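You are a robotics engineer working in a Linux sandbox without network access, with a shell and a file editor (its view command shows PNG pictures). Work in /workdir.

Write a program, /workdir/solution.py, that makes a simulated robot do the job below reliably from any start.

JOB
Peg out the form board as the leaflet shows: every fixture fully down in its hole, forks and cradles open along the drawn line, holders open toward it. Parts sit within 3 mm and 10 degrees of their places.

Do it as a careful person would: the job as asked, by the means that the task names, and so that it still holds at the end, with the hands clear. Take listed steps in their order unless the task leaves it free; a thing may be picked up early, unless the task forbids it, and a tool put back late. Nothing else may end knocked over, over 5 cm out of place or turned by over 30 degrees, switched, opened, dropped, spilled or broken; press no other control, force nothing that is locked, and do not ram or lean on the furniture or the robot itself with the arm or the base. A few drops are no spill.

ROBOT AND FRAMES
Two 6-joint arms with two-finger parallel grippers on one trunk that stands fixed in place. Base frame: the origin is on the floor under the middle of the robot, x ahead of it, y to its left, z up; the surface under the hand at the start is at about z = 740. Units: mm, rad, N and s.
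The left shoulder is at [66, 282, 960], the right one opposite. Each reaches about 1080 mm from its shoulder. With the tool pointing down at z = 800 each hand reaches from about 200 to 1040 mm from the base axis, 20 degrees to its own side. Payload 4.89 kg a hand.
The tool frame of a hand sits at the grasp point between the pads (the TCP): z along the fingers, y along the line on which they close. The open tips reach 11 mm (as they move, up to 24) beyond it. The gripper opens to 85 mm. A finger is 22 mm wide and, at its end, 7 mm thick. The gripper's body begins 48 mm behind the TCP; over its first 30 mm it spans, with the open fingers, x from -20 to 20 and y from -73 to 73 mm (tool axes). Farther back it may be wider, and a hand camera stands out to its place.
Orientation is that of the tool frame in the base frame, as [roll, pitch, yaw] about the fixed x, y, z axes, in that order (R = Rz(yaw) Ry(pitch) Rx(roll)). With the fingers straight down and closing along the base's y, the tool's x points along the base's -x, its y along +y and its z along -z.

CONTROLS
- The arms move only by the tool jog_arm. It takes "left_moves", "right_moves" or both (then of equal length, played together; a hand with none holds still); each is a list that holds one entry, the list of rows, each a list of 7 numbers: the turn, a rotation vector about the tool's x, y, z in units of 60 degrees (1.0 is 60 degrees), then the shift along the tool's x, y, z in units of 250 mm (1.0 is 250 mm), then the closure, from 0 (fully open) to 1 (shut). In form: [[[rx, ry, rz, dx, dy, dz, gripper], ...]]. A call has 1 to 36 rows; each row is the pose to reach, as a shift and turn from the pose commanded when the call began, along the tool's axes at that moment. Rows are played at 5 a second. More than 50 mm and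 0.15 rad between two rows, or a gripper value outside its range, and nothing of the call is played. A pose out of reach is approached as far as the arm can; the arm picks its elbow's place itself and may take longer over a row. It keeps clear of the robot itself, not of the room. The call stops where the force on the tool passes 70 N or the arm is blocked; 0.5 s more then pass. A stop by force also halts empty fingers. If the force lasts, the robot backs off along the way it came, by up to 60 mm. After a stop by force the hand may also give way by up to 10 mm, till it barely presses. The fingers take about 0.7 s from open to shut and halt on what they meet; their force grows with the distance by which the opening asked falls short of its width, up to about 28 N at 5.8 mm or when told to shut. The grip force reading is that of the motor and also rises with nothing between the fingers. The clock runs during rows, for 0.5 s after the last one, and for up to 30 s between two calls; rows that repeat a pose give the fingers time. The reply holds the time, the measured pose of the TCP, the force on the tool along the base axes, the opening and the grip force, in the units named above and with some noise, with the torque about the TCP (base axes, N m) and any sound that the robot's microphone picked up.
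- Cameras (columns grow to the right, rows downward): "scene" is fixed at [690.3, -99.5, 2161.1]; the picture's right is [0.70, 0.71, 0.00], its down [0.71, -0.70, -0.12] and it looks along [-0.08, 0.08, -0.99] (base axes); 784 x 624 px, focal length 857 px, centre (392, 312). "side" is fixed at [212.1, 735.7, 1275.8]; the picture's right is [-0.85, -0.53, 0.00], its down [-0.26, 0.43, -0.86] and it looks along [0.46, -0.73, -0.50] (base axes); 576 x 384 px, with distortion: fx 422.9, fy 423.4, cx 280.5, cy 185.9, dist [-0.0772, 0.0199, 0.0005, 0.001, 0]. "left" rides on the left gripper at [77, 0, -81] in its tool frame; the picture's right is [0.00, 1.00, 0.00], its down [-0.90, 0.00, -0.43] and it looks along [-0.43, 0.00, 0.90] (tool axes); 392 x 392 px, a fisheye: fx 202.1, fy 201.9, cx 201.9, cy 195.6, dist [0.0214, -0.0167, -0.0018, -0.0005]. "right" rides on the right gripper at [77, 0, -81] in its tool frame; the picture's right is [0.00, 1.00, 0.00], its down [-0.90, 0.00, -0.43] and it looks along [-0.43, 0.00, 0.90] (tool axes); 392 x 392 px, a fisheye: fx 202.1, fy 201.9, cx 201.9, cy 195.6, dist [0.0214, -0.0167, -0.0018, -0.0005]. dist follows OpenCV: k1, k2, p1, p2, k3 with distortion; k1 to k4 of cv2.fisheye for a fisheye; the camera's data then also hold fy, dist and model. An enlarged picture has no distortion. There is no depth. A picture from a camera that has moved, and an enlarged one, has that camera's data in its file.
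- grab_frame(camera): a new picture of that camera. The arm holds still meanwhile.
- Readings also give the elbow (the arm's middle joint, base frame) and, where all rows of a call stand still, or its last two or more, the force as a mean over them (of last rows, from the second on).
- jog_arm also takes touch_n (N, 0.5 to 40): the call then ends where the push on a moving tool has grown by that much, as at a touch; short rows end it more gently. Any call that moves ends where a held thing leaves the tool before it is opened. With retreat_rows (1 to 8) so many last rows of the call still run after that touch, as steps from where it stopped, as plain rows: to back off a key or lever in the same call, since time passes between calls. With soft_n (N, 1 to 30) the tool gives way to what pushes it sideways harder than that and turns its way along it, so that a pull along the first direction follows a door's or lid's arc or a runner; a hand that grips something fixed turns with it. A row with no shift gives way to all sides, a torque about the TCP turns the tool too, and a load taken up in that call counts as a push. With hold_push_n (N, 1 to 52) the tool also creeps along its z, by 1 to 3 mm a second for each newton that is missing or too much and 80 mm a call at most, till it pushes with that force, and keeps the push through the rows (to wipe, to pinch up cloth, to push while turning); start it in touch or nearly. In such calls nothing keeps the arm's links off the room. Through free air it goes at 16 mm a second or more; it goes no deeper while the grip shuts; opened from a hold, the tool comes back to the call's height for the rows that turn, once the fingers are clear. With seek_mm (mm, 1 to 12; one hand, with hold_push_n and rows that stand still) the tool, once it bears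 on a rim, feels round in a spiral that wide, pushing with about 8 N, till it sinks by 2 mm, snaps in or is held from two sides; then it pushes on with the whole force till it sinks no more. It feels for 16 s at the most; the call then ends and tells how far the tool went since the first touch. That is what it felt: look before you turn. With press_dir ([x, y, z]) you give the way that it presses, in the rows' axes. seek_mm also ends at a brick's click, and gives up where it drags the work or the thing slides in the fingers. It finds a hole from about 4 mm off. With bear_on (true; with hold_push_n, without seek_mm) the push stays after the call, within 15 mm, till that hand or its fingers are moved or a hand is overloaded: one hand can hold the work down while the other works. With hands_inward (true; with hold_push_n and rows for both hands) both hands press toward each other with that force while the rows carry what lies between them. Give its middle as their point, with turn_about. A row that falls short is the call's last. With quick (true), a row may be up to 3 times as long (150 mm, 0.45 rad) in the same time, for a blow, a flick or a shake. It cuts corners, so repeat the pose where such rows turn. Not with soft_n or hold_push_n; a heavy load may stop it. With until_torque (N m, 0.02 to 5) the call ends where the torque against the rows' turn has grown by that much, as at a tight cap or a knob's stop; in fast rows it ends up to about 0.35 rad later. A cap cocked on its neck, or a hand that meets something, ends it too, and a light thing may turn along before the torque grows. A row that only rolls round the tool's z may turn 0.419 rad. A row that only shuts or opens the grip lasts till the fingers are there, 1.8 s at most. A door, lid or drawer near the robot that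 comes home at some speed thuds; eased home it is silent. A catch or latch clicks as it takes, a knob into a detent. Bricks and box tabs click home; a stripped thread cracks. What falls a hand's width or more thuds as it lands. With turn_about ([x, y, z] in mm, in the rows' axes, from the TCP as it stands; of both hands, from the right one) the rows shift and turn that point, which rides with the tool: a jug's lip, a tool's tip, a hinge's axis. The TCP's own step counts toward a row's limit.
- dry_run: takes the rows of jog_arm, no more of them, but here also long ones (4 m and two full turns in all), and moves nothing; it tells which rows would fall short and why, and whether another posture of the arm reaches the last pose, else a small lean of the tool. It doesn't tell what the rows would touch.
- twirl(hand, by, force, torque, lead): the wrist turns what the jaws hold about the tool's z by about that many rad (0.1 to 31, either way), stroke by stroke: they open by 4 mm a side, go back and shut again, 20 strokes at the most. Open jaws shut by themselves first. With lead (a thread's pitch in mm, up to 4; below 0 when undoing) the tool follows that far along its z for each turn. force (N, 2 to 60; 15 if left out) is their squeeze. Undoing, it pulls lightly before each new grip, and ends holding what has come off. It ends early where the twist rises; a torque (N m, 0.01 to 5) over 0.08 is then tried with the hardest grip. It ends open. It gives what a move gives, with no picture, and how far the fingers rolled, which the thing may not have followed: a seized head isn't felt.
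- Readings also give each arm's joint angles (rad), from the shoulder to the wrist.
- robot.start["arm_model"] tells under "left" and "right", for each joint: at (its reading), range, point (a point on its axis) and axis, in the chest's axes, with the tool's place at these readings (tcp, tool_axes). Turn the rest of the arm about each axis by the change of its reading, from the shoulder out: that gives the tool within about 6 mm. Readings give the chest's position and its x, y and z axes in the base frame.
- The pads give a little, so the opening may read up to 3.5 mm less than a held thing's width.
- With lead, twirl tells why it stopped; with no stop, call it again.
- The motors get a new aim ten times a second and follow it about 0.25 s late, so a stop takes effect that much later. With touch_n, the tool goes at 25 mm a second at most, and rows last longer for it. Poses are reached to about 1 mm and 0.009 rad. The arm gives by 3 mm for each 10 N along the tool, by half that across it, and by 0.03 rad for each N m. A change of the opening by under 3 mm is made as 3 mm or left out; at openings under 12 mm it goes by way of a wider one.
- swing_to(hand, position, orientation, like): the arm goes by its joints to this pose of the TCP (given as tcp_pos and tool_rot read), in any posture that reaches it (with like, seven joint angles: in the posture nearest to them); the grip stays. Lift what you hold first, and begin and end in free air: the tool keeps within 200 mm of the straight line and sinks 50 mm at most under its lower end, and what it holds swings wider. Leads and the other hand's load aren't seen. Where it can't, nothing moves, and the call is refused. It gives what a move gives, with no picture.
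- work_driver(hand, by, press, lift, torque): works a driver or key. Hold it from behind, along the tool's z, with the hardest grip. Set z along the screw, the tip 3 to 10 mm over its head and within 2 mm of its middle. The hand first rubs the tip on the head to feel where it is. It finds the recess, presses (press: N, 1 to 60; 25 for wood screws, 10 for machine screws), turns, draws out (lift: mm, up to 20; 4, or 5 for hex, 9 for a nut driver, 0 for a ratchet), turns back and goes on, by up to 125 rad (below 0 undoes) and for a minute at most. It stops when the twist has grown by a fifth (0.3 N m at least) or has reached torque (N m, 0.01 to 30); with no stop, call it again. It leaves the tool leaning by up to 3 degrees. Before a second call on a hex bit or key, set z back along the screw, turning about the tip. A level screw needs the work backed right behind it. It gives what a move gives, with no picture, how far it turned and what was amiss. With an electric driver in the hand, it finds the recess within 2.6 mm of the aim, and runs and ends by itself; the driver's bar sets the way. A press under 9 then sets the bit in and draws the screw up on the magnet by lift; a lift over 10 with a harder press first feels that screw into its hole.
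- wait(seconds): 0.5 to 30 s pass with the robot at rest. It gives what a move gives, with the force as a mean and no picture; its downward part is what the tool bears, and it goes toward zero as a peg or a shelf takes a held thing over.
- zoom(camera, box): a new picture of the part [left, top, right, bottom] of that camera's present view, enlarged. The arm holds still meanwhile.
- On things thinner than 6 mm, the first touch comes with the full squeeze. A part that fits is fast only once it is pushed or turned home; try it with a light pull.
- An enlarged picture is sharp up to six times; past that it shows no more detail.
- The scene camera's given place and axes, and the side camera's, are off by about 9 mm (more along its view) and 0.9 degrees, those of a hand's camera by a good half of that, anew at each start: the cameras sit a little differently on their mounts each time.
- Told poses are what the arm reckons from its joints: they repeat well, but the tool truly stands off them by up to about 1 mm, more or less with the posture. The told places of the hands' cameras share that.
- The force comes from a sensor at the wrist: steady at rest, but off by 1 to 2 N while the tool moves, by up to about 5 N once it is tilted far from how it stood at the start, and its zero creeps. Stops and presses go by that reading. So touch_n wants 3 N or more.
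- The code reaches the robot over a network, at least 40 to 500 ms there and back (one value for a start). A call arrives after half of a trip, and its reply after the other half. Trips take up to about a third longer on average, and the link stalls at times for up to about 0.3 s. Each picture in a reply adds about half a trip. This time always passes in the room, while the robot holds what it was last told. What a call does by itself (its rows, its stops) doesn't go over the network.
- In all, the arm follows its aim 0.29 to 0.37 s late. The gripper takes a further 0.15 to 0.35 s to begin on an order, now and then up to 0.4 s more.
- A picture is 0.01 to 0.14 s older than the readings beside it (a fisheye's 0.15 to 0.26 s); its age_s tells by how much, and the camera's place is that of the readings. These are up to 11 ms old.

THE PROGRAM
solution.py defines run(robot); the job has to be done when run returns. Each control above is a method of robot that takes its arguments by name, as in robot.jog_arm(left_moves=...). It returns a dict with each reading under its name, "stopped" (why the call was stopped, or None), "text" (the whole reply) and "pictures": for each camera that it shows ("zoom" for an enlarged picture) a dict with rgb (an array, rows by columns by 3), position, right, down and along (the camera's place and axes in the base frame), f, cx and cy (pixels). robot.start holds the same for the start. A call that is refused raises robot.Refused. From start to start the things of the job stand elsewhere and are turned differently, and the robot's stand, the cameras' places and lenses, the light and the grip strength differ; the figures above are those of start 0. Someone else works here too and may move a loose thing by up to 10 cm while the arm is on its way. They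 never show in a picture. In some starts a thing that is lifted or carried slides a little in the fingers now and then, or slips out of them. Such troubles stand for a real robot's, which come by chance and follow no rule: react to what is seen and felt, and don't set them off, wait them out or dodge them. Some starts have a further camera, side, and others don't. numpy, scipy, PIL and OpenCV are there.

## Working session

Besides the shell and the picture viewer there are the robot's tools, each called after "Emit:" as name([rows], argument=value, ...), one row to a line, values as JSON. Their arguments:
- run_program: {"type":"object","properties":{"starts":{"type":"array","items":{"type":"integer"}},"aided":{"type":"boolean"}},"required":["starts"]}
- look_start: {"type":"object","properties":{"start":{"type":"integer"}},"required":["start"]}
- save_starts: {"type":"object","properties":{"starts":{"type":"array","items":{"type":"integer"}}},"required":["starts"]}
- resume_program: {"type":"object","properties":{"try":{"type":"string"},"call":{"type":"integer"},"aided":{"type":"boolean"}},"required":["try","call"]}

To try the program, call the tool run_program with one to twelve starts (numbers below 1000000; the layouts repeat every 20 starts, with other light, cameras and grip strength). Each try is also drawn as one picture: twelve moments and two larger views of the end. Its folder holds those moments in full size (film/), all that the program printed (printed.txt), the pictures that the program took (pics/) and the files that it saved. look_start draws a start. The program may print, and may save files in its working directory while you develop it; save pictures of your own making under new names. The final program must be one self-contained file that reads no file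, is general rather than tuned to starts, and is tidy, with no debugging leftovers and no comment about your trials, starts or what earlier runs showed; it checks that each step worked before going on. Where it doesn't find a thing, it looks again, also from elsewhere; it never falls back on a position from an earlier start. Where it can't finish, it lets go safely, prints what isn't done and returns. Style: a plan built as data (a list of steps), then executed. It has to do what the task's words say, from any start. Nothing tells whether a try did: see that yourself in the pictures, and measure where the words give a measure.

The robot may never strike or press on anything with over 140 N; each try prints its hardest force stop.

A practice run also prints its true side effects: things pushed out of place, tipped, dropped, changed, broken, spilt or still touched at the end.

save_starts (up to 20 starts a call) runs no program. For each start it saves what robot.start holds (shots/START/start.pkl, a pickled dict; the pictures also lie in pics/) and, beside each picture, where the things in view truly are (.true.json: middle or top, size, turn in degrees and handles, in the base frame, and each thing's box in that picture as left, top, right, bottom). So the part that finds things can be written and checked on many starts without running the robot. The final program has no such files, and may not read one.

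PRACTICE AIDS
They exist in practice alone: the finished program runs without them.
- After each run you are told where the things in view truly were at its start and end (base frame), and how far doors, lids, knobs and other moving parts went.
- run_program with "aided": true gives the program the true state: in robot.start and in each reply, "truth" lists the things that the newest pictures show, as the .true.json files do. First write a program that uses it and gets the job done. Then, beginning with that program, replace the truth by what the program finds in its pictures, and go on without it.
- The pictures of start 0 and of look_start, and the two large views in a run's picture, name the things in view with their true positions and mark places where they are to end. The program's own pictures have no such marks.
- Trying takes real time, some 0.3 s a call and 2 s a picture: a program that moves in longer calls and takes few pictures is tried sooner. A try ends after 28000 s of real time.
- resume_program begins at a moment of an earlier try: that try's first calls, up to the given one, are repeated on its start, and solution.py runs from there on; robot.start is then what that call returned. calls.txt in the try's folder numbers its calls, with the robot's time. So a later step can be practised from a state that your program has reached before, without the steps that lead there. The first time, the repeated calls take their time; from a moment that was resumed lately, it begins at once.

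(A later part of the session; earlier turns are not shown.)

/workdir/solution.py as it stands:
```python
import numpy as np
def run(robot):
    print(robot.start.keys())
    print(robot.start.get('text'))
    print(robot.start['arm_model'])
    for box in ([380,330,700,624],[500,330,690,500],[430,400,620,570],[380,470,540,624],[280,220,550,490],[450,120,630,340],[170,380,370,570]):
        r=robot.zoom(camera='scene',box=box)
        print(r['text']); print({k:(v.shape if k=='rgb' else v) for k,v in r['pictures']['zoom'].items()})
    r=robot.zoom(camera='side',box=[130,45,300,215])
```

View /tmp/mont0.png

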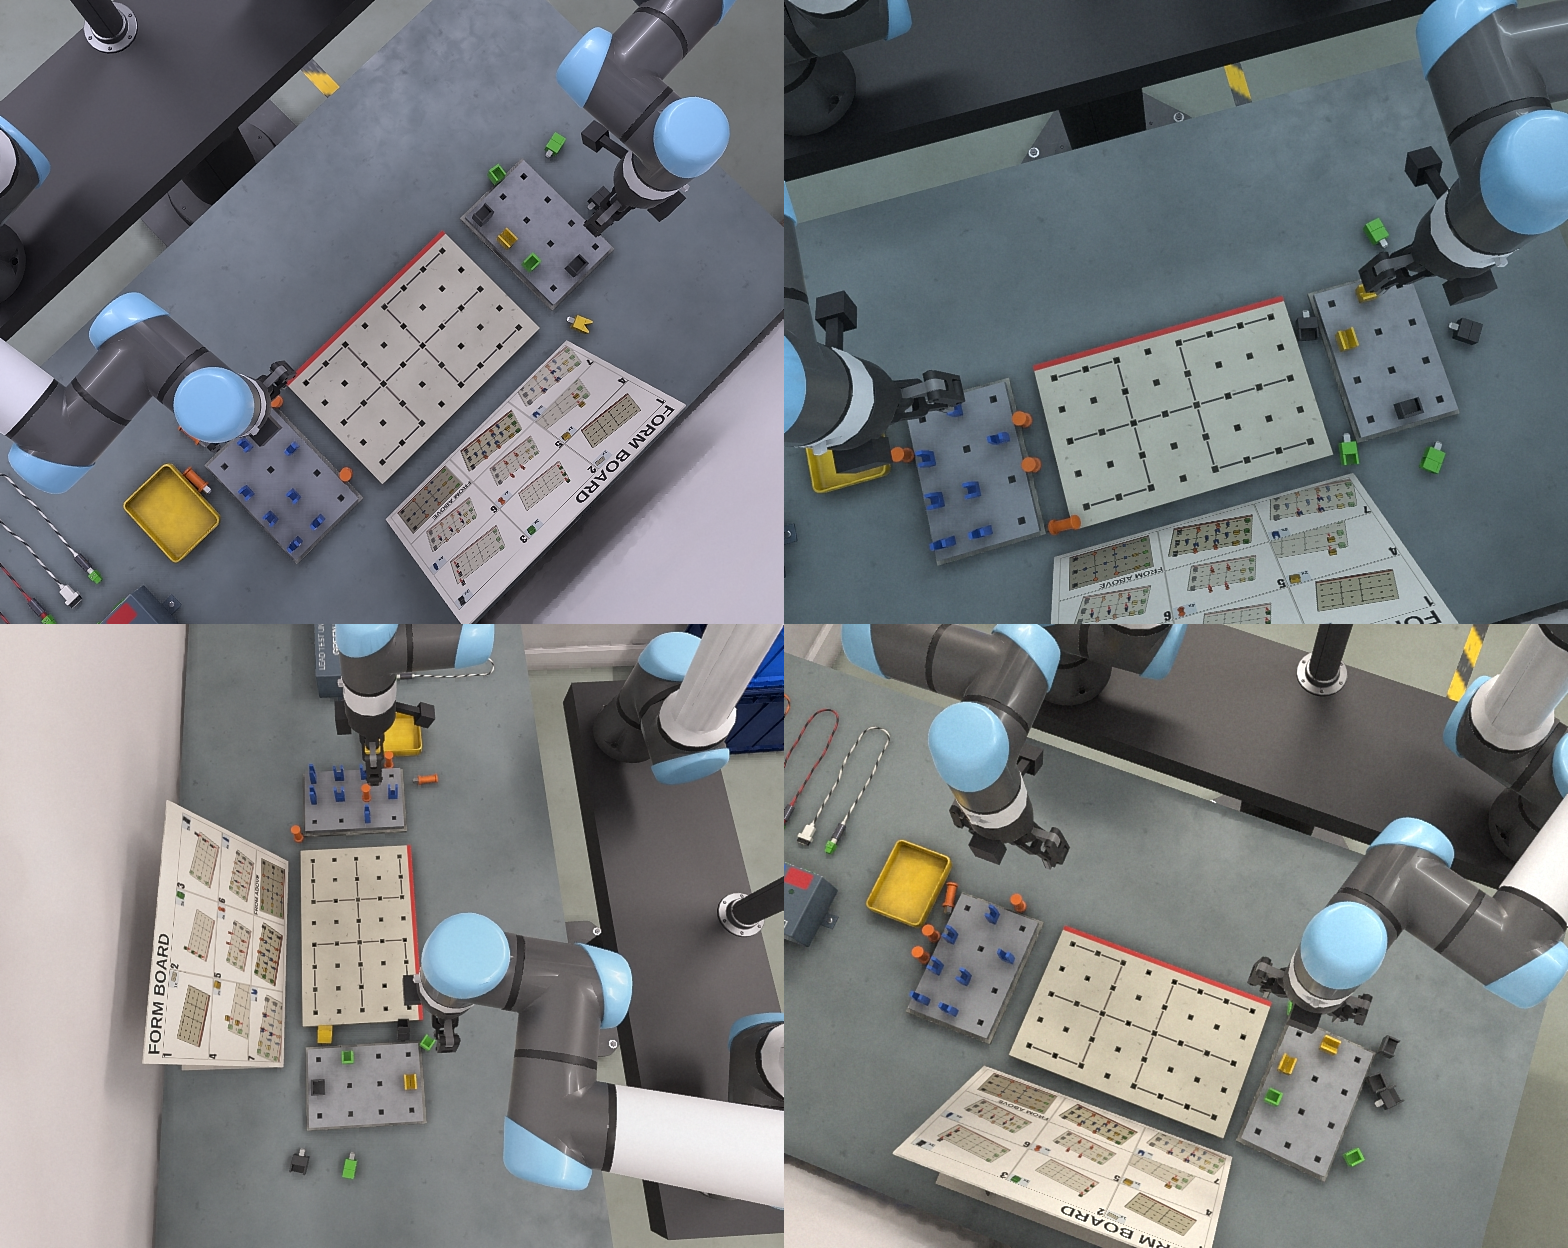

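View /tmp/mont1.png

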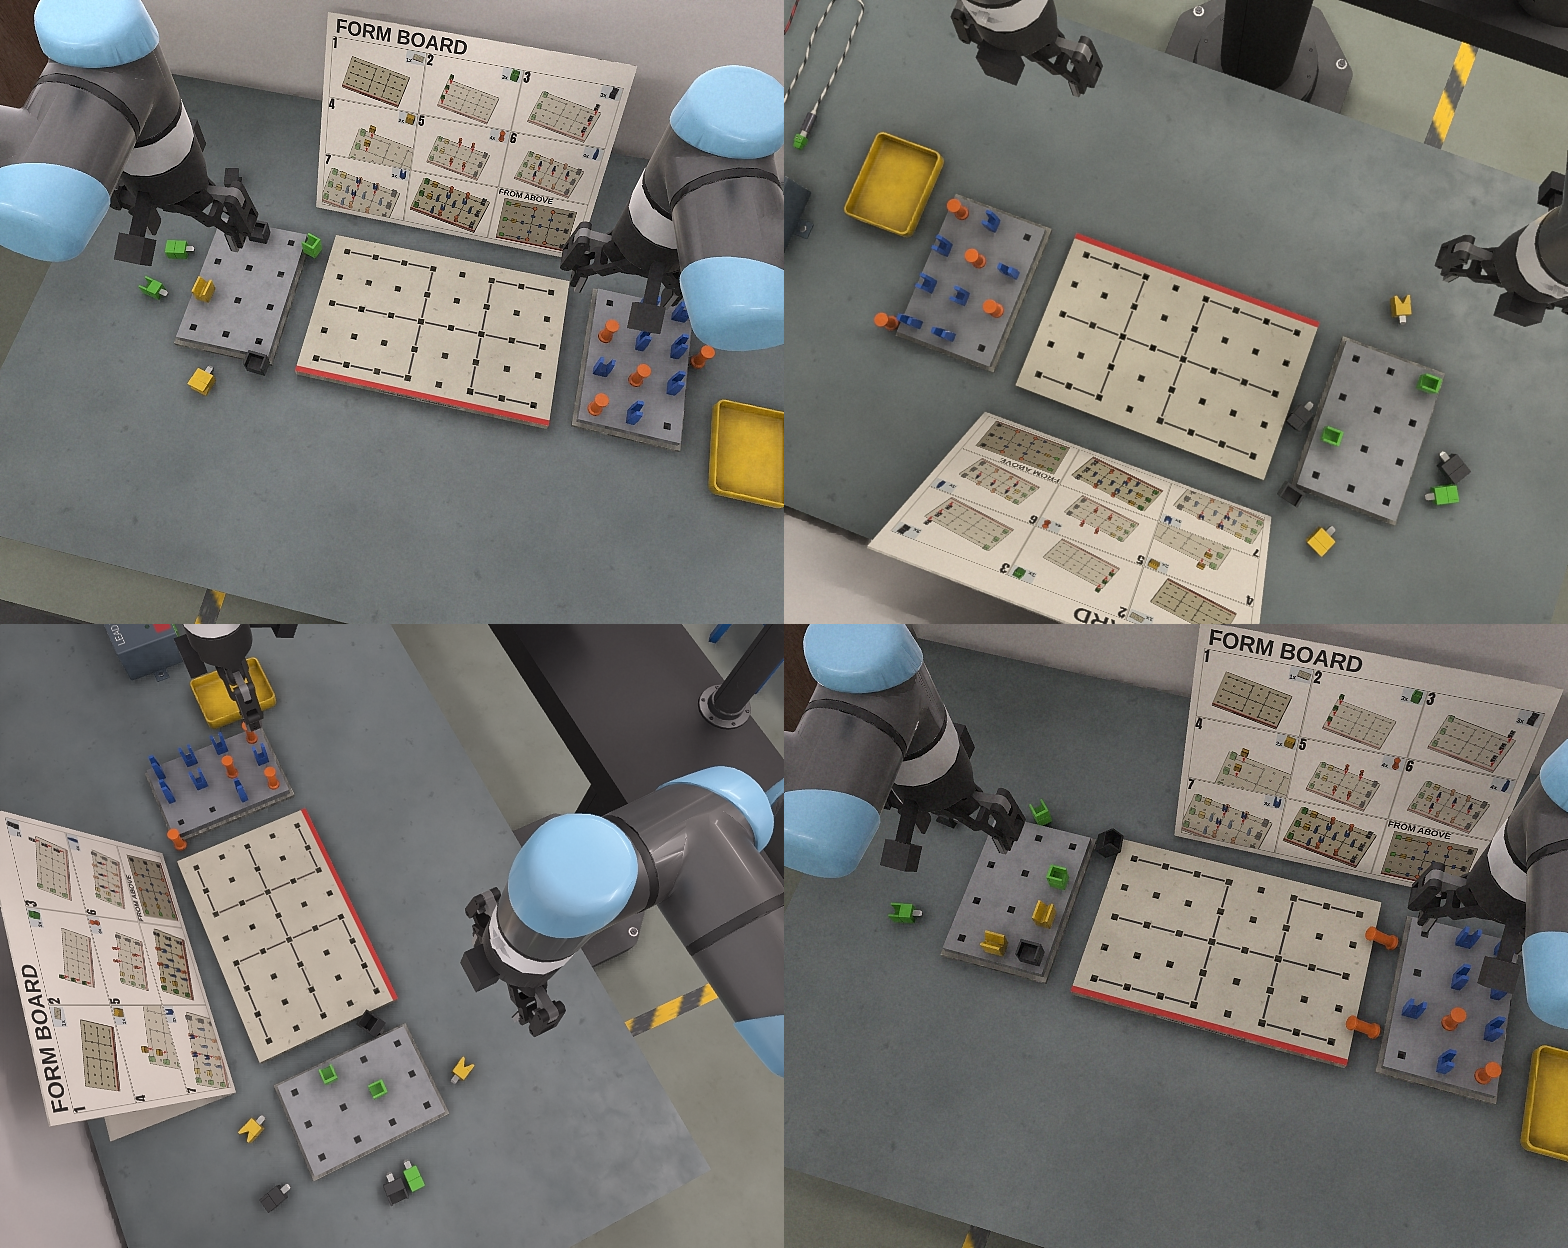

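View /tmp/mont2.png

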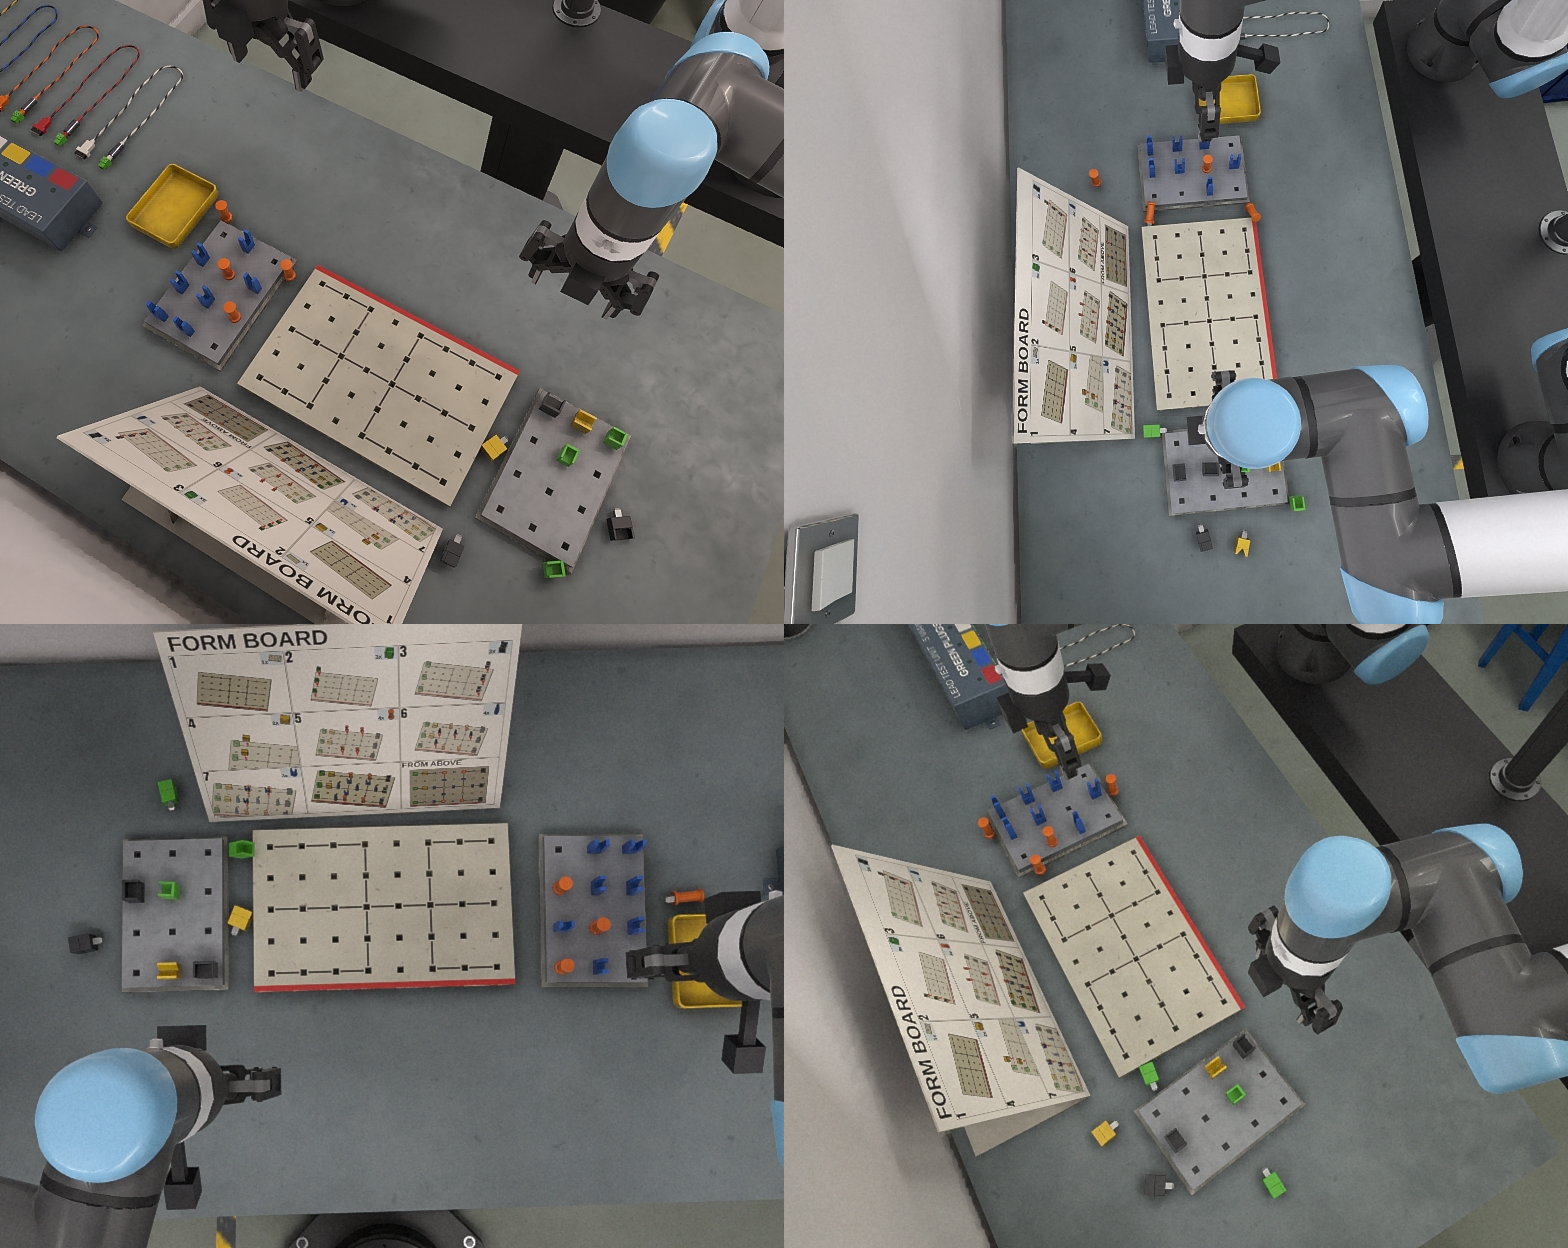

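```bash
cd /workdir; cat > /tmp/m.py <<'E'
import cv2,numpy as np,json,pickle
for i in range(20):
    s=pickle.load(open(f'shots/{i}/start.pkl','rb'))
    T={}
    for c in s['pictures']:
        for t in json.load(open(f'shots/{i}/pics/000_{c}.true.json'))['things']:
            T[(t['name'],tuple(t['centre']))]=t
    b=[t for t in T.values() if t['name']=='form board'][0]['centre']
    out=[]
    for k in sorted(T):
        t=T[k]
        if t['name']=='form board': continue
        c=t['centre']
        if t['tilt']==0 and t['foot_top_z'][0]==749: continue
        out.append(f"{t['name'].split()[0][:2]}({c[0]-b[0]:.0f},{c[1]-b[1]:.0f},{c[2]:.0f} y{t['yaw']:.0f} t{t['tilt']})")
    print(i,b[:2],' '.join(out))
E
python3 /tmp/m.py
```

```text
0 [655.0, -20.0] co(-157,-347,750 y-87 t91) co(-102,-213,766 y155 t0) co(-97,-394,750 y-87 t91) co(62,-212,766 y-119 t0) fe(154,234,753 y23 t90) pl(-118,312,761 y-8 t0) pl(-86,421,750 y-167 t90) sw(31,406,754 y-1 t90)
1 [655.0, -20.0] co(-45,-211,766 y-91 t0) co(-43,-377,766 y-77 t0) co(17,-213,766 y130 t0) co(105,-196,757 y165 t57) pl(-164,344,750 y102 t90) pl(114,205,751 y144 t90) pl(155,314,750 y-130 t90) sw(-66,204,751 y168 t90) sw(1,413,751 y75 t90)
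2 [655.0, -20.0] co(-157,-340,750 y-89 t91) co(-80,-377,766 y-61 t0) co(119,-213,766 y8 t0) fe(74,204,754 y175 t52) pl(-119,227,761 y-128 t0) pl(33,433,751 y95 t90) sw(-76,203,757 y-3 t45) sw(123,421,751 y-111 t90)
3 [605.0, -70.0] co(-120,-266,766 y-96 t0) co(-91,-383,750 y-76 t91) co(-21,-378,766 y-85 t0) co(18,-378,766 y-112 t0) pl(-118,219,761 y-167 t0) pl(71,378,761 y-44 t0) sw(-111,379,761 y86 t0) sw(-50,378,761 y-49 t0) sw(-34,403,751 y-25 t90)
4 [655.0, 30.0] co(29,-378,766 y-103 t0) fe(-153,307,750 y-104 t90) pl(-34,425,751 y-113 t90) pl(40,412,750 y11 t90) pl(83,211,761 y72 t0) sw(-119,236,761 y176 t0) sw(172,370,754 y-77 t90)
5 [755.0, 80.0] co(96,-379,766 y91 t0) fe(-171,284,753 y28 t90) fe(159,284,750 y-115 t90) pl(50,413,750 y-152 t90) sw(7,414,751 y73 t90) sw(14,201,754 y-111 t90) sw(119,221,761 y-12 t0)
6 [755.0, 30.0] co(100,-211,766 y6 t0) fe(-151,324,753 y-168 t90) fe(157,264,753 y28 t90) pl(-23,422,751 y62 t90) sw(-63,204,756 y111 t50) sw(8,426,751 y-112 t90) sw(162,365,754 y104 t90)
7 [705.0, 30.0] co(-61,-196,757 y96 t56) co(64,-196,757 y-84 t56) pl(-67,434,751 y-71 t90) pl(119,303,761 y44 t0) sw(88,432,754 y171 t90) sw(102,202,756 y91 t51)
8 [705.0, 30.0] co(-116,-364,766 y110 t0) co(-78,-213,766 y77 t0) fe(4,202,750 y65 t90) pl(120,342,761 y-56 t0) sw(17,401,751 y-168 t90) sw(163,213,754 y95 t90)
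9 [605.0, 80.0] co(-110,-196,757 y-176 t58) co(96,-206,757 y-61 t59) co(200,-289,766 y42 t0) fe(-17,425,753 y100 t90) pl(-119,367,761 y-89 t0) pl(121,219,751 y-92 t94) sw(52,409,754 y-171 t90)
10 [755.0, -20.0] co(2,-428,750 y6 t91) fe(-16,204,750 y-114 t90) pl(87,202,756 y90 t50) pl(170,303,751 y36 t90) sw(-40,416,754 y10 t90)
11 [655.0, -70.0] co(-118,-293,766 y-99 t0) co(70,-211,766 y67 t0) co(119,-323,766 y121 t0) fe(167,244,750 y-81 t90) pl(-13,426,750 y2 t90) pl(72,205,750 y173 t90) sw(135,350,751 y-32 t90)
12 [655.0, -20.0] co(-18,-377,766 y100 t0) co(14,-213,766 y53 t0) co(118,-231,766 y-18 t0) pl(55,427,750 y179 t90) sw(152,284,751 y-8 t90) sw(154,248,754 y-125 t90)
13 [605.0, -20.0] co(-120,-280,766 y31 t0) fe(-28,411,753 y-66 t90) pl(17,202,755 y1 t52) sw(-139,204,751 y-144 t90) sw(103,202,756 y90 t50)
14 [605.0, -70.0] co(-87,-212,766 y53 t0) co(-70,-379,766 y-132 t0) co(120,-334,766 y0 t0) co(153,-210,750 y-67 t91) fe(-29,205,750 y62 t90) fe(-27,428,753 y-111 t90) pl(-167,336,751 y6 t90) pl(-154,262,751 y-7 t90) sw(5,409,754 y6 t90) sw(98,377,761 y87 t0)
15 [655.0, -70.0] co(-117,-211,766 y-22 t0) co(29,-196,757 y0 t57) co(64,-214,766 y163 t0) pl(63,202,756 y-90 t50) pl(105,202,756 y90 t50) sw(-158,356,754 y56 t90) sw(-71,201,756 y-90 t49) sw(148,351,754 y-95 t90)
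16 [705.0, 30.0] co(-159,-351,750 y78 t91) co(-118,-226,766 y-76 t0) co(-46,-377,766 y12 t0) co(34,-380,766 y-74 t0) fe(106,414,750 y6 t90) pl(-131,373,750 y-116 t90) sw(-92,223,761 y28 t0) sw(130,213,751 y23 t90)
17 [605.0, -20.0] fe(5,417,750 y-151 t90) sw(-118,218,761 y137 t0) sw(39,430,751 y129 t90) sw(71,411,751 y-78 t90)
18 [655.0, -20.0] co(-118,-217,766 y-136 t0) co(151,-254,750 y88 t91) fe(117,220,759 y41 t0) pl(-119,274,761 y173 t0) sw(170,364,751 y-178 t90)
19 [605.0, -70.0] co(-166,-238,750 y87 t91) co(-119,-377,766 y-175 t0) co(134,-251,756 y-88 t58) fe(101,203,754 y75 t90) pl(-18,435,751 y-83 t90) sw(-166,255,754 y88 t90) sw(-105,418,751 y98 t90) sw(149,246,751 y24 t90)
```

```bash
mkdir -p /workdir/dev; cd /workdir/dev; cat > base0.py <<'E'
import numpy as np, time, pickle
from scipy.spatial.transform import Rotation as Rot
DOWN=np.diag([-1.,1,-1])
def Rz(a): return Rot.from_euler('z',a,degrees=True).as_matrix()
def Ry(a): return Rot.from_euler('y',a,degrees=True).as_matrix()
def Rx(a): return Rot.from_euler('x',a,degrees=True).as_matrix()
class B:
    def __init__(s,robot):
        s.r=robot; s.last=robot.start; s.g={'left':0.,'right':0.}; s.log=[]
    def pose(s,h):
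        return np.array(s.last[h+'_tcp_pos'],float),Rot.from_euler('xyz',s.last[h+'_tool_rot']).as_matrix()
    def go(s,h,p=None,R=None,g=None,step=40,**kw):
        p0,R0=s.pose(h)
        p=p0 if p is None else np.array(p,float); R=R0 if R is None else R
        if g is not None: s.g[h]=g
        d=R0.T@(p-p0); w=Rot.from_matrix(R0.T@R).as_rotvec()
        n=int(max(1,np.ceil(np.linalg.norm(d)/step),np.ceil(np.linalg.norm(w)/0.14)))
        rows=[[*(w*k/n/(np.pi/3)),*(d*k/n/250),s.g[h]] for k in range(1,n+1)]
        rows=[[float(x) for x in r] for r in rows]
        t=time.time()
        s.last=s.r.jog_arm(**{h+'_moves':[rows]},**kw)
        q,Q=s.pose(h)
        print('go',h,p.round(1),'n',n,'err',(q-p).round(2),np.degrees(Rot.from_matrix(Q@R.T).as_rotvec()).round(2),s.last['stopped'],'t',s.last['time'],'real %.1f'%(time.time()-t),'F',s.last[h+'_wrist_force'],'w',s.last[h+'_gripper_width'],list(s.last['pictures']))
        return s.last
    def look(s,h,pt,half):
        p,R=s.pose(h)
        c=p+R@[77,0,-81]; A=R@np.array([[0,1,0],[-.902,0,-.4315],[-.4315,0,.902]]).T
        v=A.T@(np.array(pt)-c); r=np.hypot(v[0],v[1]); th=np.arctan2(r,v[2])
        u=201.9+202*th*v[0]/max(r,1e-6); w=195.6+202*th*v[1]/max(r,1e-6)
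        t=time.time()
        z=s.r.zoom(camera=h,box=[int(u-half),int(w-half),int(u+half),int(w+half)])
        print('zoom real %.1f'%(time.time()-t),z['text'][-300:],{k:(v.shape if k=='rgb' else v) for k,v in z['pictures']['zoom'].items()})
        return z
E
cat base0.py > ../solution.py; cat >> ../solution.py <<'E'
def run(robot):
    b=B(robot)
    r=b.go('right',[520,-350,1000],DOWN)
    print(r['text'])
    b.go('left',[640,0,1020],DOWN@Ry(-25))
    robot.grab_frame(camera='left')
    b.look('left',[880,-20,860],110)
    b.look('left',[820,-140,780],33)
    b.look('left',[820,-20,780],33)
    b.look('left',[820,100,780],33)
    b.go('left',[640,230,900],DOWN)
    robot.grab_frame(camera='left')
    b.look('left',[627,225,770],60)
    b.look('left',[683,225,770],33)
    b.go('left',[569,401,850],DOWN)
    b.look('left',[569,401,750],33)
    b.go('left',[686,386,850],DOWN)
    b.look('left',[686,386,750],33)
    b.go('left',[686,386,850],DOWN,g=.75)
    robot.grab_frame(camera='left')
    b.look('left',[686,386,850],60)
    b.go('right',[520,-367,850],DOWN)
    b.look('right',[498,-367,750],33)
    b.look('right',[571,-315,780],33)
E
```

```text
(no output)
```

Emit:
run_program(starts=[0], aided=true)

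```text
start 0: the program ran to its end; ended at 15 s after 21 calls; force stops 0; side effects: none; picture: runs/003_start0/film.png
truly, at the start (base frame, mm): form board middle [655.0, -20.0, 749.0], turned -90.0 degrees; plug holder middle [537.0, 292.0, 761.0], turned -8.0 degrees; plug holder middle [569.0, 401.0, 750.0], turned -167.0 degrees; plug holder middle [683.0, 225.0, 770.0], turned -90.0 degrees; switch holder middle [571.0, 225.0, 770.0], turned -180.0 degrees; switch holder middle [686.0, 386.0, 754.0], turned -1.0 degrees; switch holder middle [739.0, 275.0, 770.0], turned 180.0 degrees; ferrite cradle middle [809.0, 214.0, 753.0], turned 23.0 degrees; ferrite cradle middle [627.0, 225.0, 768.0], turned 0.0 degrees; corner post middle [553.0, -233.0, 766.0], turned 155.0 degrees; corner post middle [498.0, -367.0, 750.0], turned -87.0 degrees; corner post middle [558.0, -414.0, 750.0], turned -87.0 degrees; corner post middle [717.0, -232.0, 766.0], turned -119.0 degrees; routing fork middle [683.0, -365.0, 777.0], turned -90.0 degrees; routing fork middle [739.0, -315.0, 777.0], turned 0.0 degrees; routing fork middle [571.0, -315.0, 777.0], turned -90.0 degrees
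truly, at the end (base frame, mm): form board middle [655.0, -20.0, 749.0], turned -90.0 degrees; plug holder middle [537.0, 292.0, 761.0], turned -8.0 degrees; plug holder middle [569.0, 401.0, 750.0], turned -167.0 degrees; plug holder middle [683.0, 225.0, 770.0], turned -90.0 degrees; switch holder middle [571.0, 225.0, 770.0], turned -180.0 degrees; switch holder middle [686.0, 386.0, 754.0], turned -1.0 degrees; switch holder middle [739.0, 275.0, 770.0], turned 180.0 degrees; ferrite cradle middle [809.0, 214.0, 753.0], turned 23.0 degrees; ferrite cradle middle [627.0, 225.0, 768.0], turned 0.0 degrees; corner post middle [553.0, -233.0, 766.0], turned 155.0 degrees; corner post middle [498.0, -367.0, 750.0], turned -87.0 degrees; corner post middle [558.0, -414.0, 750.0], turned -87.0 degrees; corner post middle [717.0, -232.0, 766.0], turned -119.0 degrees; routing fork middle [683.0, -365.0, 777.0], turned -90.0 degrees; routing fork middle [739.0, -315.0, 777.0], turned 0.0 degrees; routing fork middle [571.0, -315.0, 777.0], turned -90.0 degrees
4371, -0.0029, -0.8994]), 'f': 596.9, 'cx': 212.8, 'cy': 302.7, 'age_s': 0.185, 'rgb': (392, 392, 3)}
zoom real 0.4 5.79 times; it has an f, cx and cy of its own {'position': array([562.2, 231.3, 980.9]), 'right': array([ 0.0016,  1.    , -0.0021]), 'down': array([ 8.993e-01, -6.000e-04,  4.372e-01]), 'along': array([ 0.4372, -0.0026, -0.8993]), 'f': 1169.9, 'cx': 225.3, 'cy': 115.2, 'age_s': 0.176, 'rgb': (392, 392, 3)}
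go left [569. 401. 850.] n 5 err [-0.3  0.6  1.3] [0.15 0.   0.32] None t 9.5 real 0.7 F [-0.2, 0.4, -0.6] w 85.3 []
zoom real 0.6 5.81 times; it has an f, cx and cy of its own {'position': array([491.6, 401.4, 932.4]), 'right': array([-0.0059,  1.    ,  0.0038]), 'down': array([0.9031, 0.0038, 0.4293]), 'along': array([ 0.4293,  0.006 , -0.9031]), 'f': 1174.4, 'cx': 201.4, 'cy': 253.5, 'age_s': 0.196, 'rgb': (392, 392, 3)}
go left [686. 386. 850.] n 3 err [ 0.2 -1.8 -1.1] [ 0.09  0.4  -0.21] None t 11.1 real 0.5 F [-0.4, 0.6, -0.1] w 85.3 []
zoom real 0.5 5.81 times; it has an f, cx and cy of its own {'position': array([609.4, 384.9, 930.7]), 'right': array([0.0022, 1.    , 0.001 ]), 'down': array([ 0.9048, -0.0025,  0.4259]), 'along': array([ 0.4259, -0.    , -0.9048]), 'f': 1174.4, 'cx': 189.4, 'cy': 247.5, 'age_s': 0.204, 'rgb': (392, 392, 3)}
go left [686. 386. 850.] n 1 err [0.  0.7 0.1] [-0.21 -0.11 -0.21] None t 12.9 real 0.6 F [-0.3, -0.3, -0.3] w 21.6 []
zoom real 0.4 2.76 times; it has an f, cx and cy of its own {'position': array([608.8, 387.8, 931.2]), 'right': array([ 0.0022,  1.    , -0.0046]), 'down': array([0.9015, 0.    , 0.4327]), 'along': array([ 0.4327, -0.005 , -0.9015]), 'f': 557.8, 'cx': 202.4, 'cy': -7.0, 'age_s': 0.198, 'rgb': (392, 392, 3)}
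go right [ 520. -367.  850.] n 4 err [-0.7 -0.4 -0.1] [-0.02  0.11 -0.03] None t 14.9 real 0.7 F [0.3, 0.1, 0.5] w 85.3 []
zoom real 0.6 5.70 times; it has an f, cx and cy of its own {'position': array([ 443.7, -368.5,  931.2]), 'right': array([-7.e-04,  1.e+00,  2.e-04]), 'down': array([9.036e-01, 6.000e-04, 4.284e-01]), 'along': array([ 4.284e-01,  4.000e-04, -9.036e-01]), 'f': 1152.3, 'cx': 195.4, 'cy': 377.8, 'age_s': 0.252, 'rgb': (392, 392, 3)}
zoom real 0.5 5.10 times; it has an f, cx and cy of its own {'position': array([ 443.8, -368.4,  931.2]), 'right': array([-5.e-04,  1.e+00,  4.e-04]), 'down': array([9.037e-01, 2.000e-04, 4.281e-01]), 'along': array([ 4.281e-01,  6.000e-04, -9.037e-01]), 'f': 1030.5, 'cx': -98.2, 'cy': -94.6, 'age_s': 0.243, 'rgb': (392, 392, 3)}
```

```bash
cd /workdir/; grep -v '^zoom' runs/003_start0/printed.txt | cut -c1-200; cat > dev/mont.py <<'E'
import sys,cv2,numpy as np,glob
def mont(files,out,cols=3,size=None,label=True):
    ims=[cv2.imread(f) if isinstance(f,str) else f for f in files]
    if size: ims=[cv2.resize(i,(size,int(size*i.shape[0]/i.shape[1])),interpolation=cv2.INTER_CUBIC if size>i.shape[1] else cv2.INTER_AREA) for i in ims]
    H=max(i.shape[0] for i in ims);W=max(i.shape[1] for i in ims)
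    rows=(len(ims)+cols-1)//cols
    M=np.zeros((rows*H,cols*W,3),np.uint8)
    for k,i in enumerate(ims):
        r,c=divmod(k,cols); M[r*H:r*H+i.shape[0],c*W:c*W+i.shape[1]]=i
        if label and isinstance(files[k],str): cv2.putText(M,files[k].split('/')[-1][:-4],(c*W+3,r*H+13),0,.45,(0,255,255),1)
    cv2.imwrite(out,M)
if __name__=='__main__':
    mont(sys.argv[4:],sys.argv[1],int(sys.argv[2]),int(sys.argv[3]) or None)
E
ls runs/003_start0/pics/*.png; python3 dev/mont.py /tmp/a.png 2 784 runs/003_start0/pics/00[2-5]*.png;  python3 dev/mont.py /tmp/b.png 3 500 runs/003_start0/pics/00[6-9]*.png runs/003_start0/pics/01*.png
```

```text
go right [ 520. -350. 1000.] n 3 err [-0.5  0.3  0.1] [ 0.09 -0.23  0.03] None t 1.4 real 0.5 F [0.4, 0.1, -0.1] w 85.3 []
time: 1.4
left_tcp_pos: [709.0, 314.7, 1021.6]
left_tool_rot: [-3.141, 0.0, 3.142]
left_wrist_force: [0.6, -0.2, -0.5]
left_ft_torque: [0.03, 0.08, 0.02]
left_gripper_width: 85.3
left_grip_force: 0.0
left_joint angles: [-0.045, 0.391, 0.0, 1.41, 1.801, 1.571, -0.045]
left_elbow: [222.1, 420.1, 1353.2]
right_tcp_pos: [519.5, -349.7, 1000.1]
right_tool_rot: [3.14, 0.004, -3.141]
right_wrist_force: [0.4, 0.1, -0.1]
right_ft_torque: [-0.03, 0.04, 0.0]
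right_gripper_width: 85.3
right_grip_force: 0.1
right_joint angles: [-0.141, -0.049, 0.0, 1.991, 1.946, 1.567, -0.141]
right_elbow: [40.0, -410.0, 1383.9]
right joints allow a turn about the tool's z of: [3.142, -2.793]
chest position: [-0.1, 0.0, 960.0]
chest axes: [[1.0, -0.0001, 0.0], [0.0001, 1.0, 0.0], [0.0, 0.0, 1.0]]
go left [ 640.    0. 1020.] n 9 err [ 0.1 -0.1 -0.2] [0.02 0.19 0.1 ] None t 4.1 real 0.9 F [-0.5, 0.0, -1.5] w 85.3 []
go left [640. 230. 900.] n 7 err [ 0.   0.4 -0.1] [-0.21 -0.4  -0.21] None t 7.1 real 0.8 F [-0.1, -0.1, 0.3] w 85.3 []
go left [569. 401. 850.] n 5 err [-0.3  0.6  1.3] [0.15 0.   0.32] None t 9.5 real 0.7 F [-0.2, 0.4, -0.6] w 85.3 []
go left [686. 386. 850.] n 3 err [ 0.2 -1.8 -1.1] [ 0.09  0.4  -0.21] None t 11.1 real 0.5 F [-0.4, 0.6, -0.1] w 85.3 []
go left [686. 386. 850.] n 1 err [0.  0.7 0.1] [-0.21 -0.11 -0.21] None t 12.9 real 0.6 F [-0.3, -0.3, -0.3] w 21.6 []
go right [ 520. -367.  850.] n 4 err [-0.7 -0.4 -0.1] [-0.02  0.11 -0.03] None t 14.9 real 0.7 F [0.3, 0.1, 0.5] w 85.3 []
runs/003_start0/pics/000_left.png
runs/003_start0/pics/000_right.png
runs/003_start0/pics/000_scene.png
runs/003_start0/pics/000_side.png
runs/003_start0/pics/003_left.png
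runs/003_start0/pics/004_zoom.png
runs/003_start0/pics/005_zoom.png
runs/003_start0/pics/006_zoom.png
runs/003_start0/pics/007_zoom.png
runs/003_start0/pics/010_left.png
runs/003_start0/pics/011_zoom.png
runs/003_start0/pics/012_zoom.png
runs/003_start0/pics/014_zoom.png
runs/003_start0/pics/016_zoom.png
runs/003_start0/pics/019_left.png
runs/003_start0/pics/020_zoom.png
runs/003_start0/pics/022_zoom.png
runs/003_start0/pics/023_zoom.png
```

View /tmp/a.png

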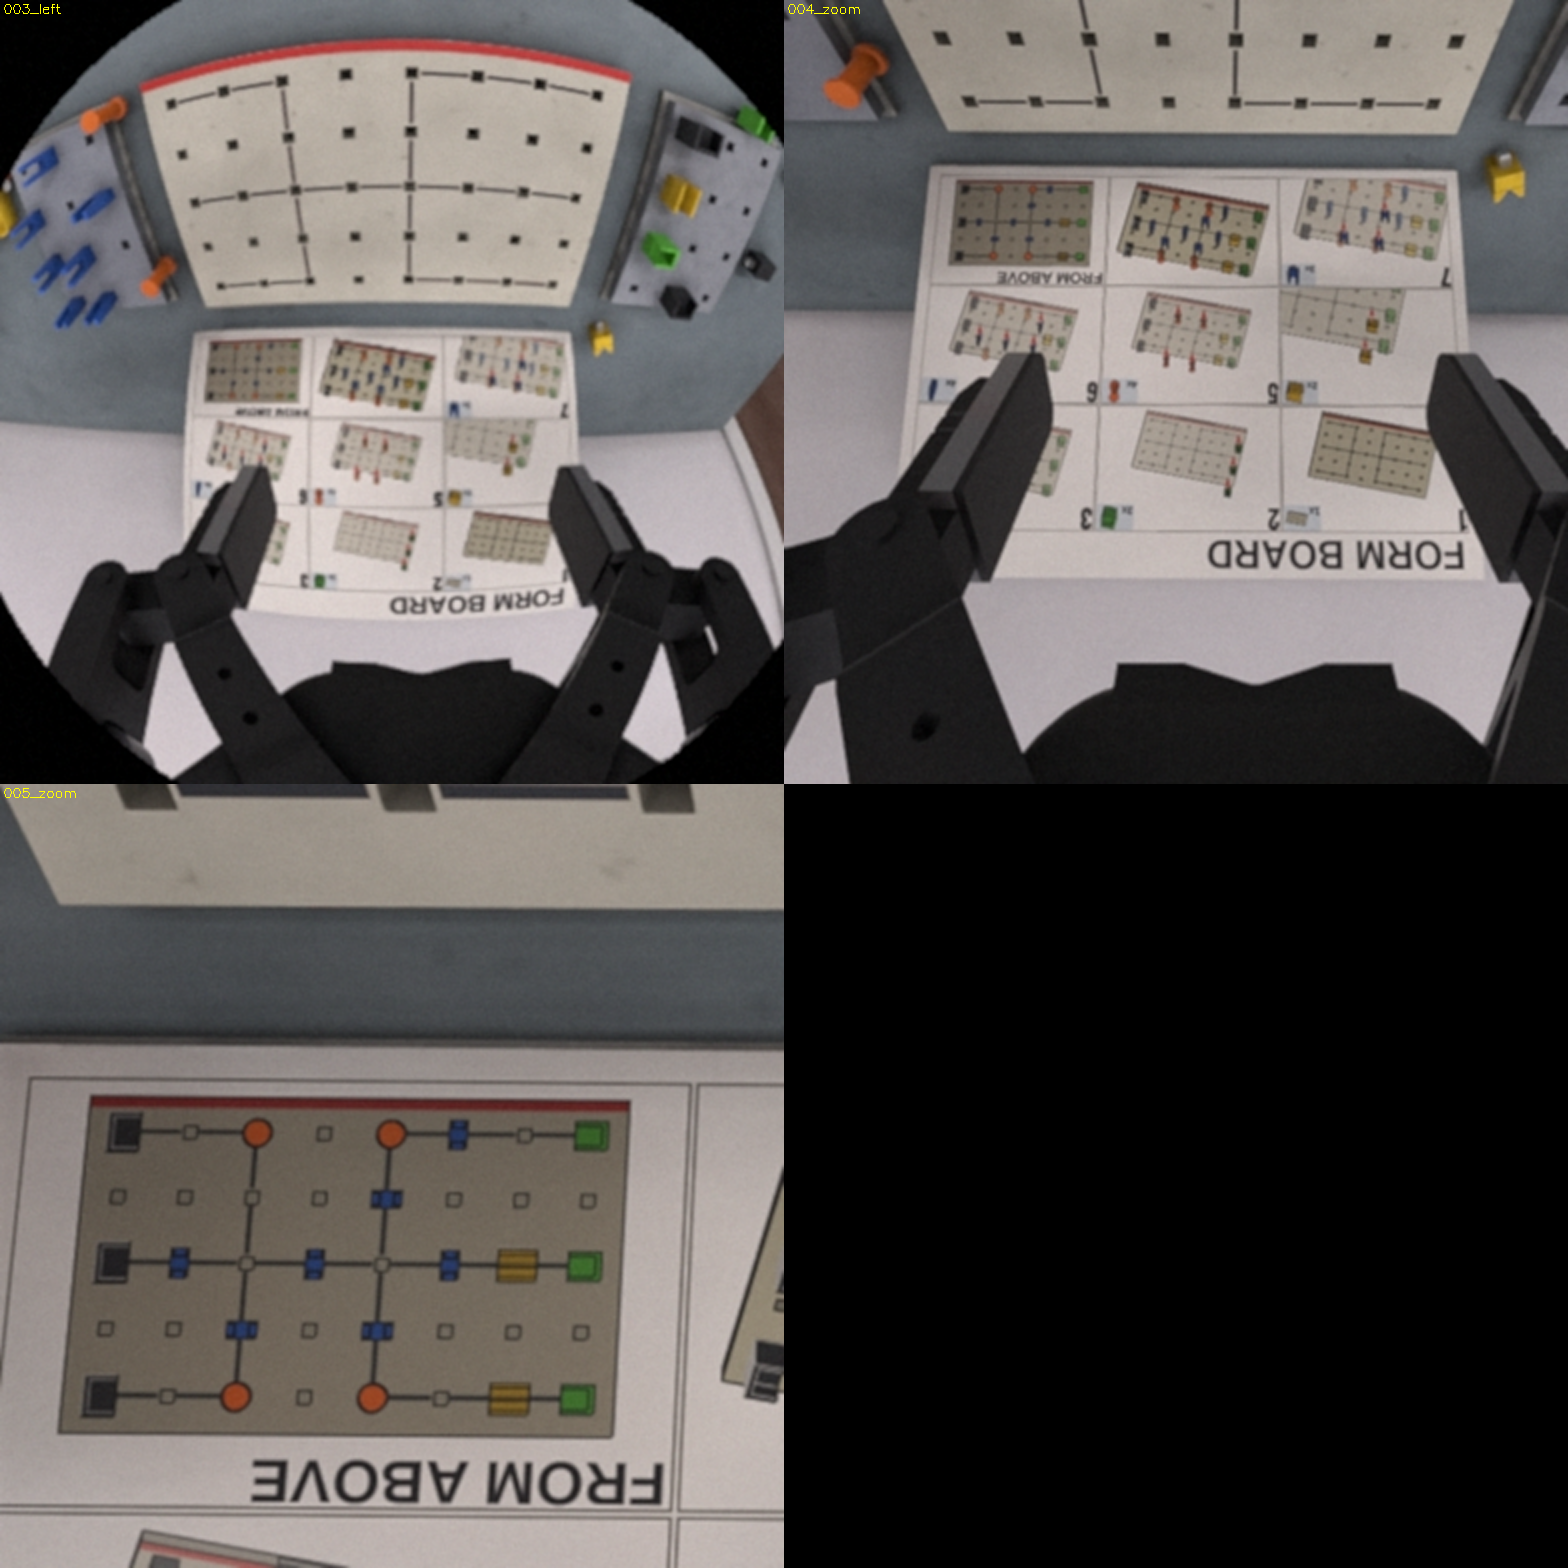

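View /tmp/b.png

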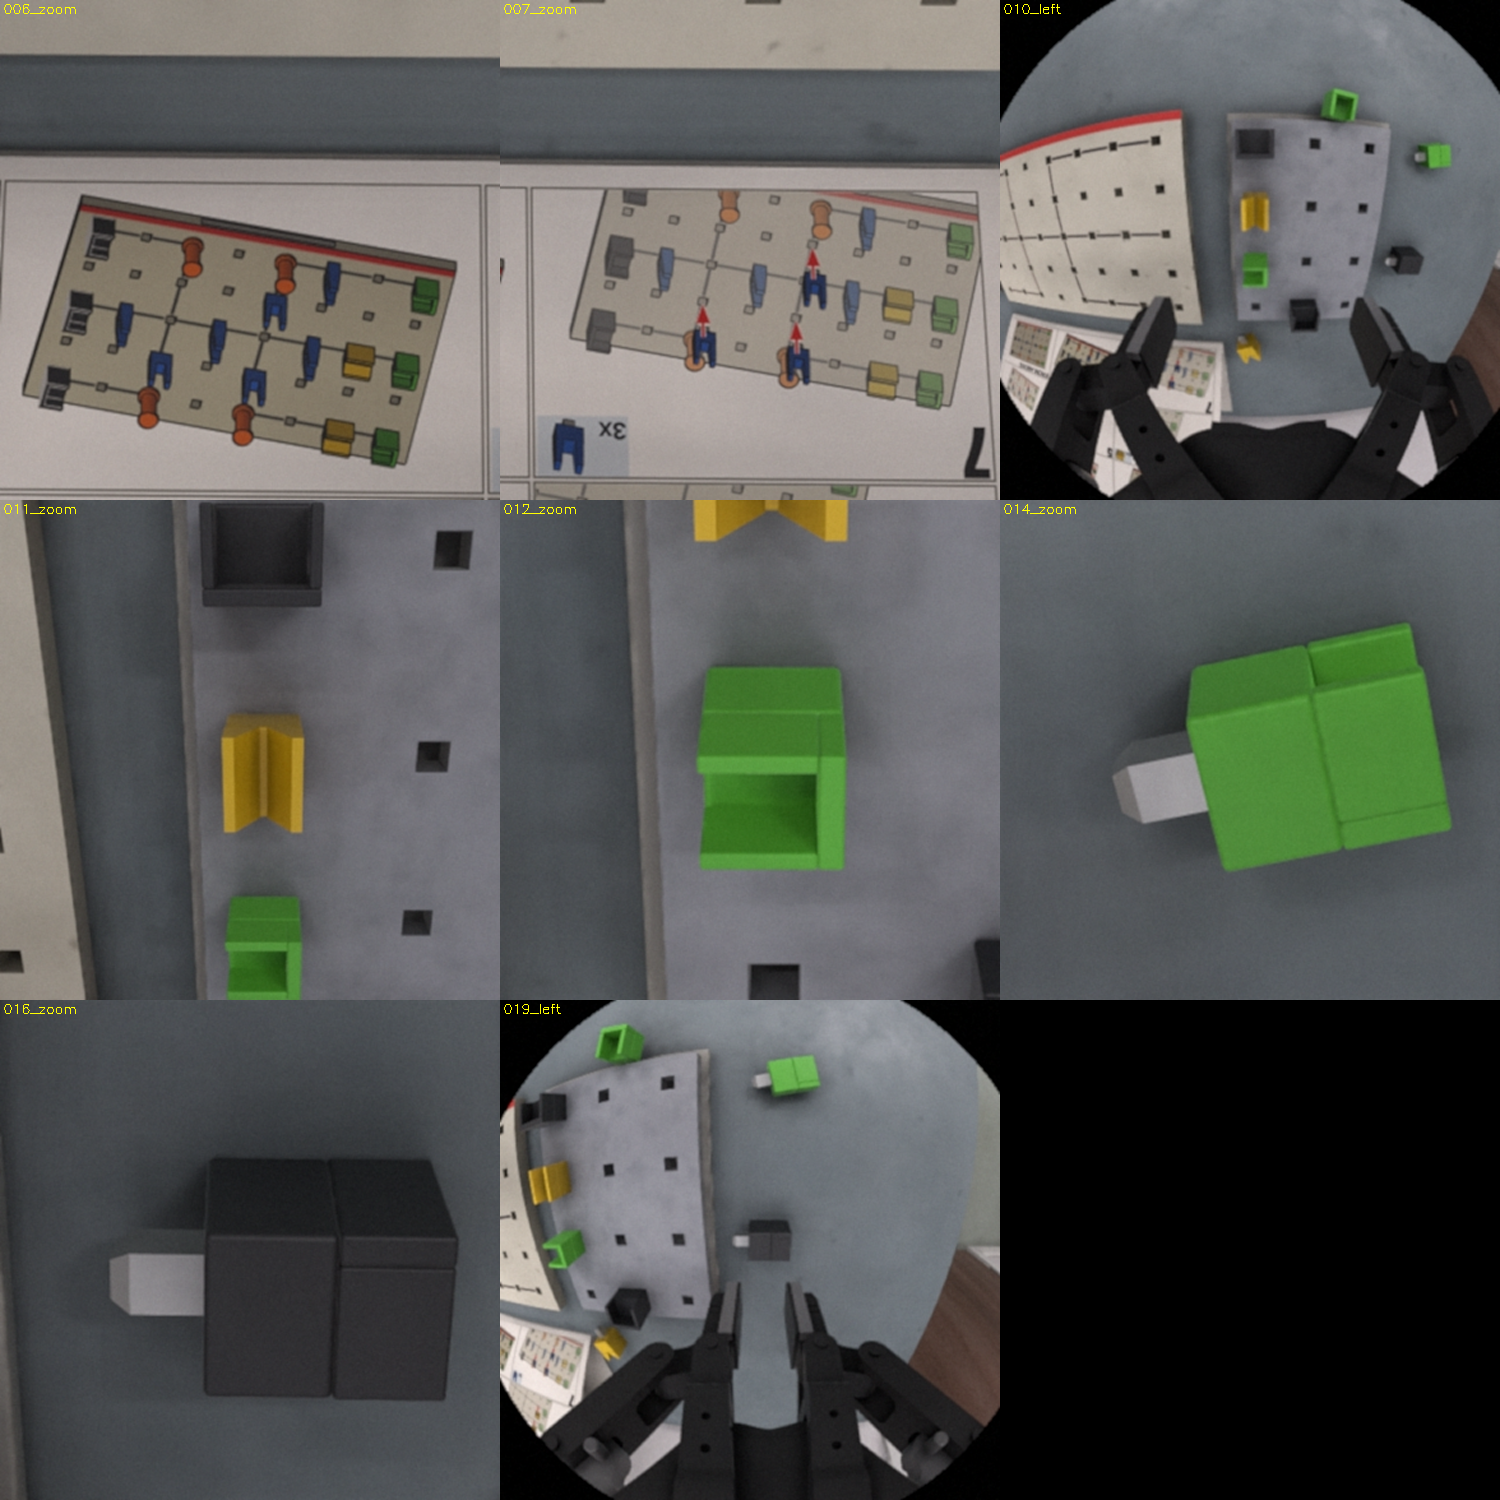

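```bash
cd /workdir/dev; cat base0.py > ../solution.py; cat >> ../solution.py <<'E'
def run(robot):
    b=B(robot)
    c=[t for t in robot.start['truth'] if t['name']=='form board'][0]['centre']
    c=np.array(c)
    b.go('right',[480,-400,1050],DOWN)
    b.go('left',c+[-15,20,271],DOWN@Ry(-25))
    b.look('left',c+[165,-120,31],33)
    b.look('left',c+[225,0,111],110)
    b.go('left',[480,400,1050],DOWN)
    robot.grab_frame(camera='scene')
E
```

```text
(no output)
```

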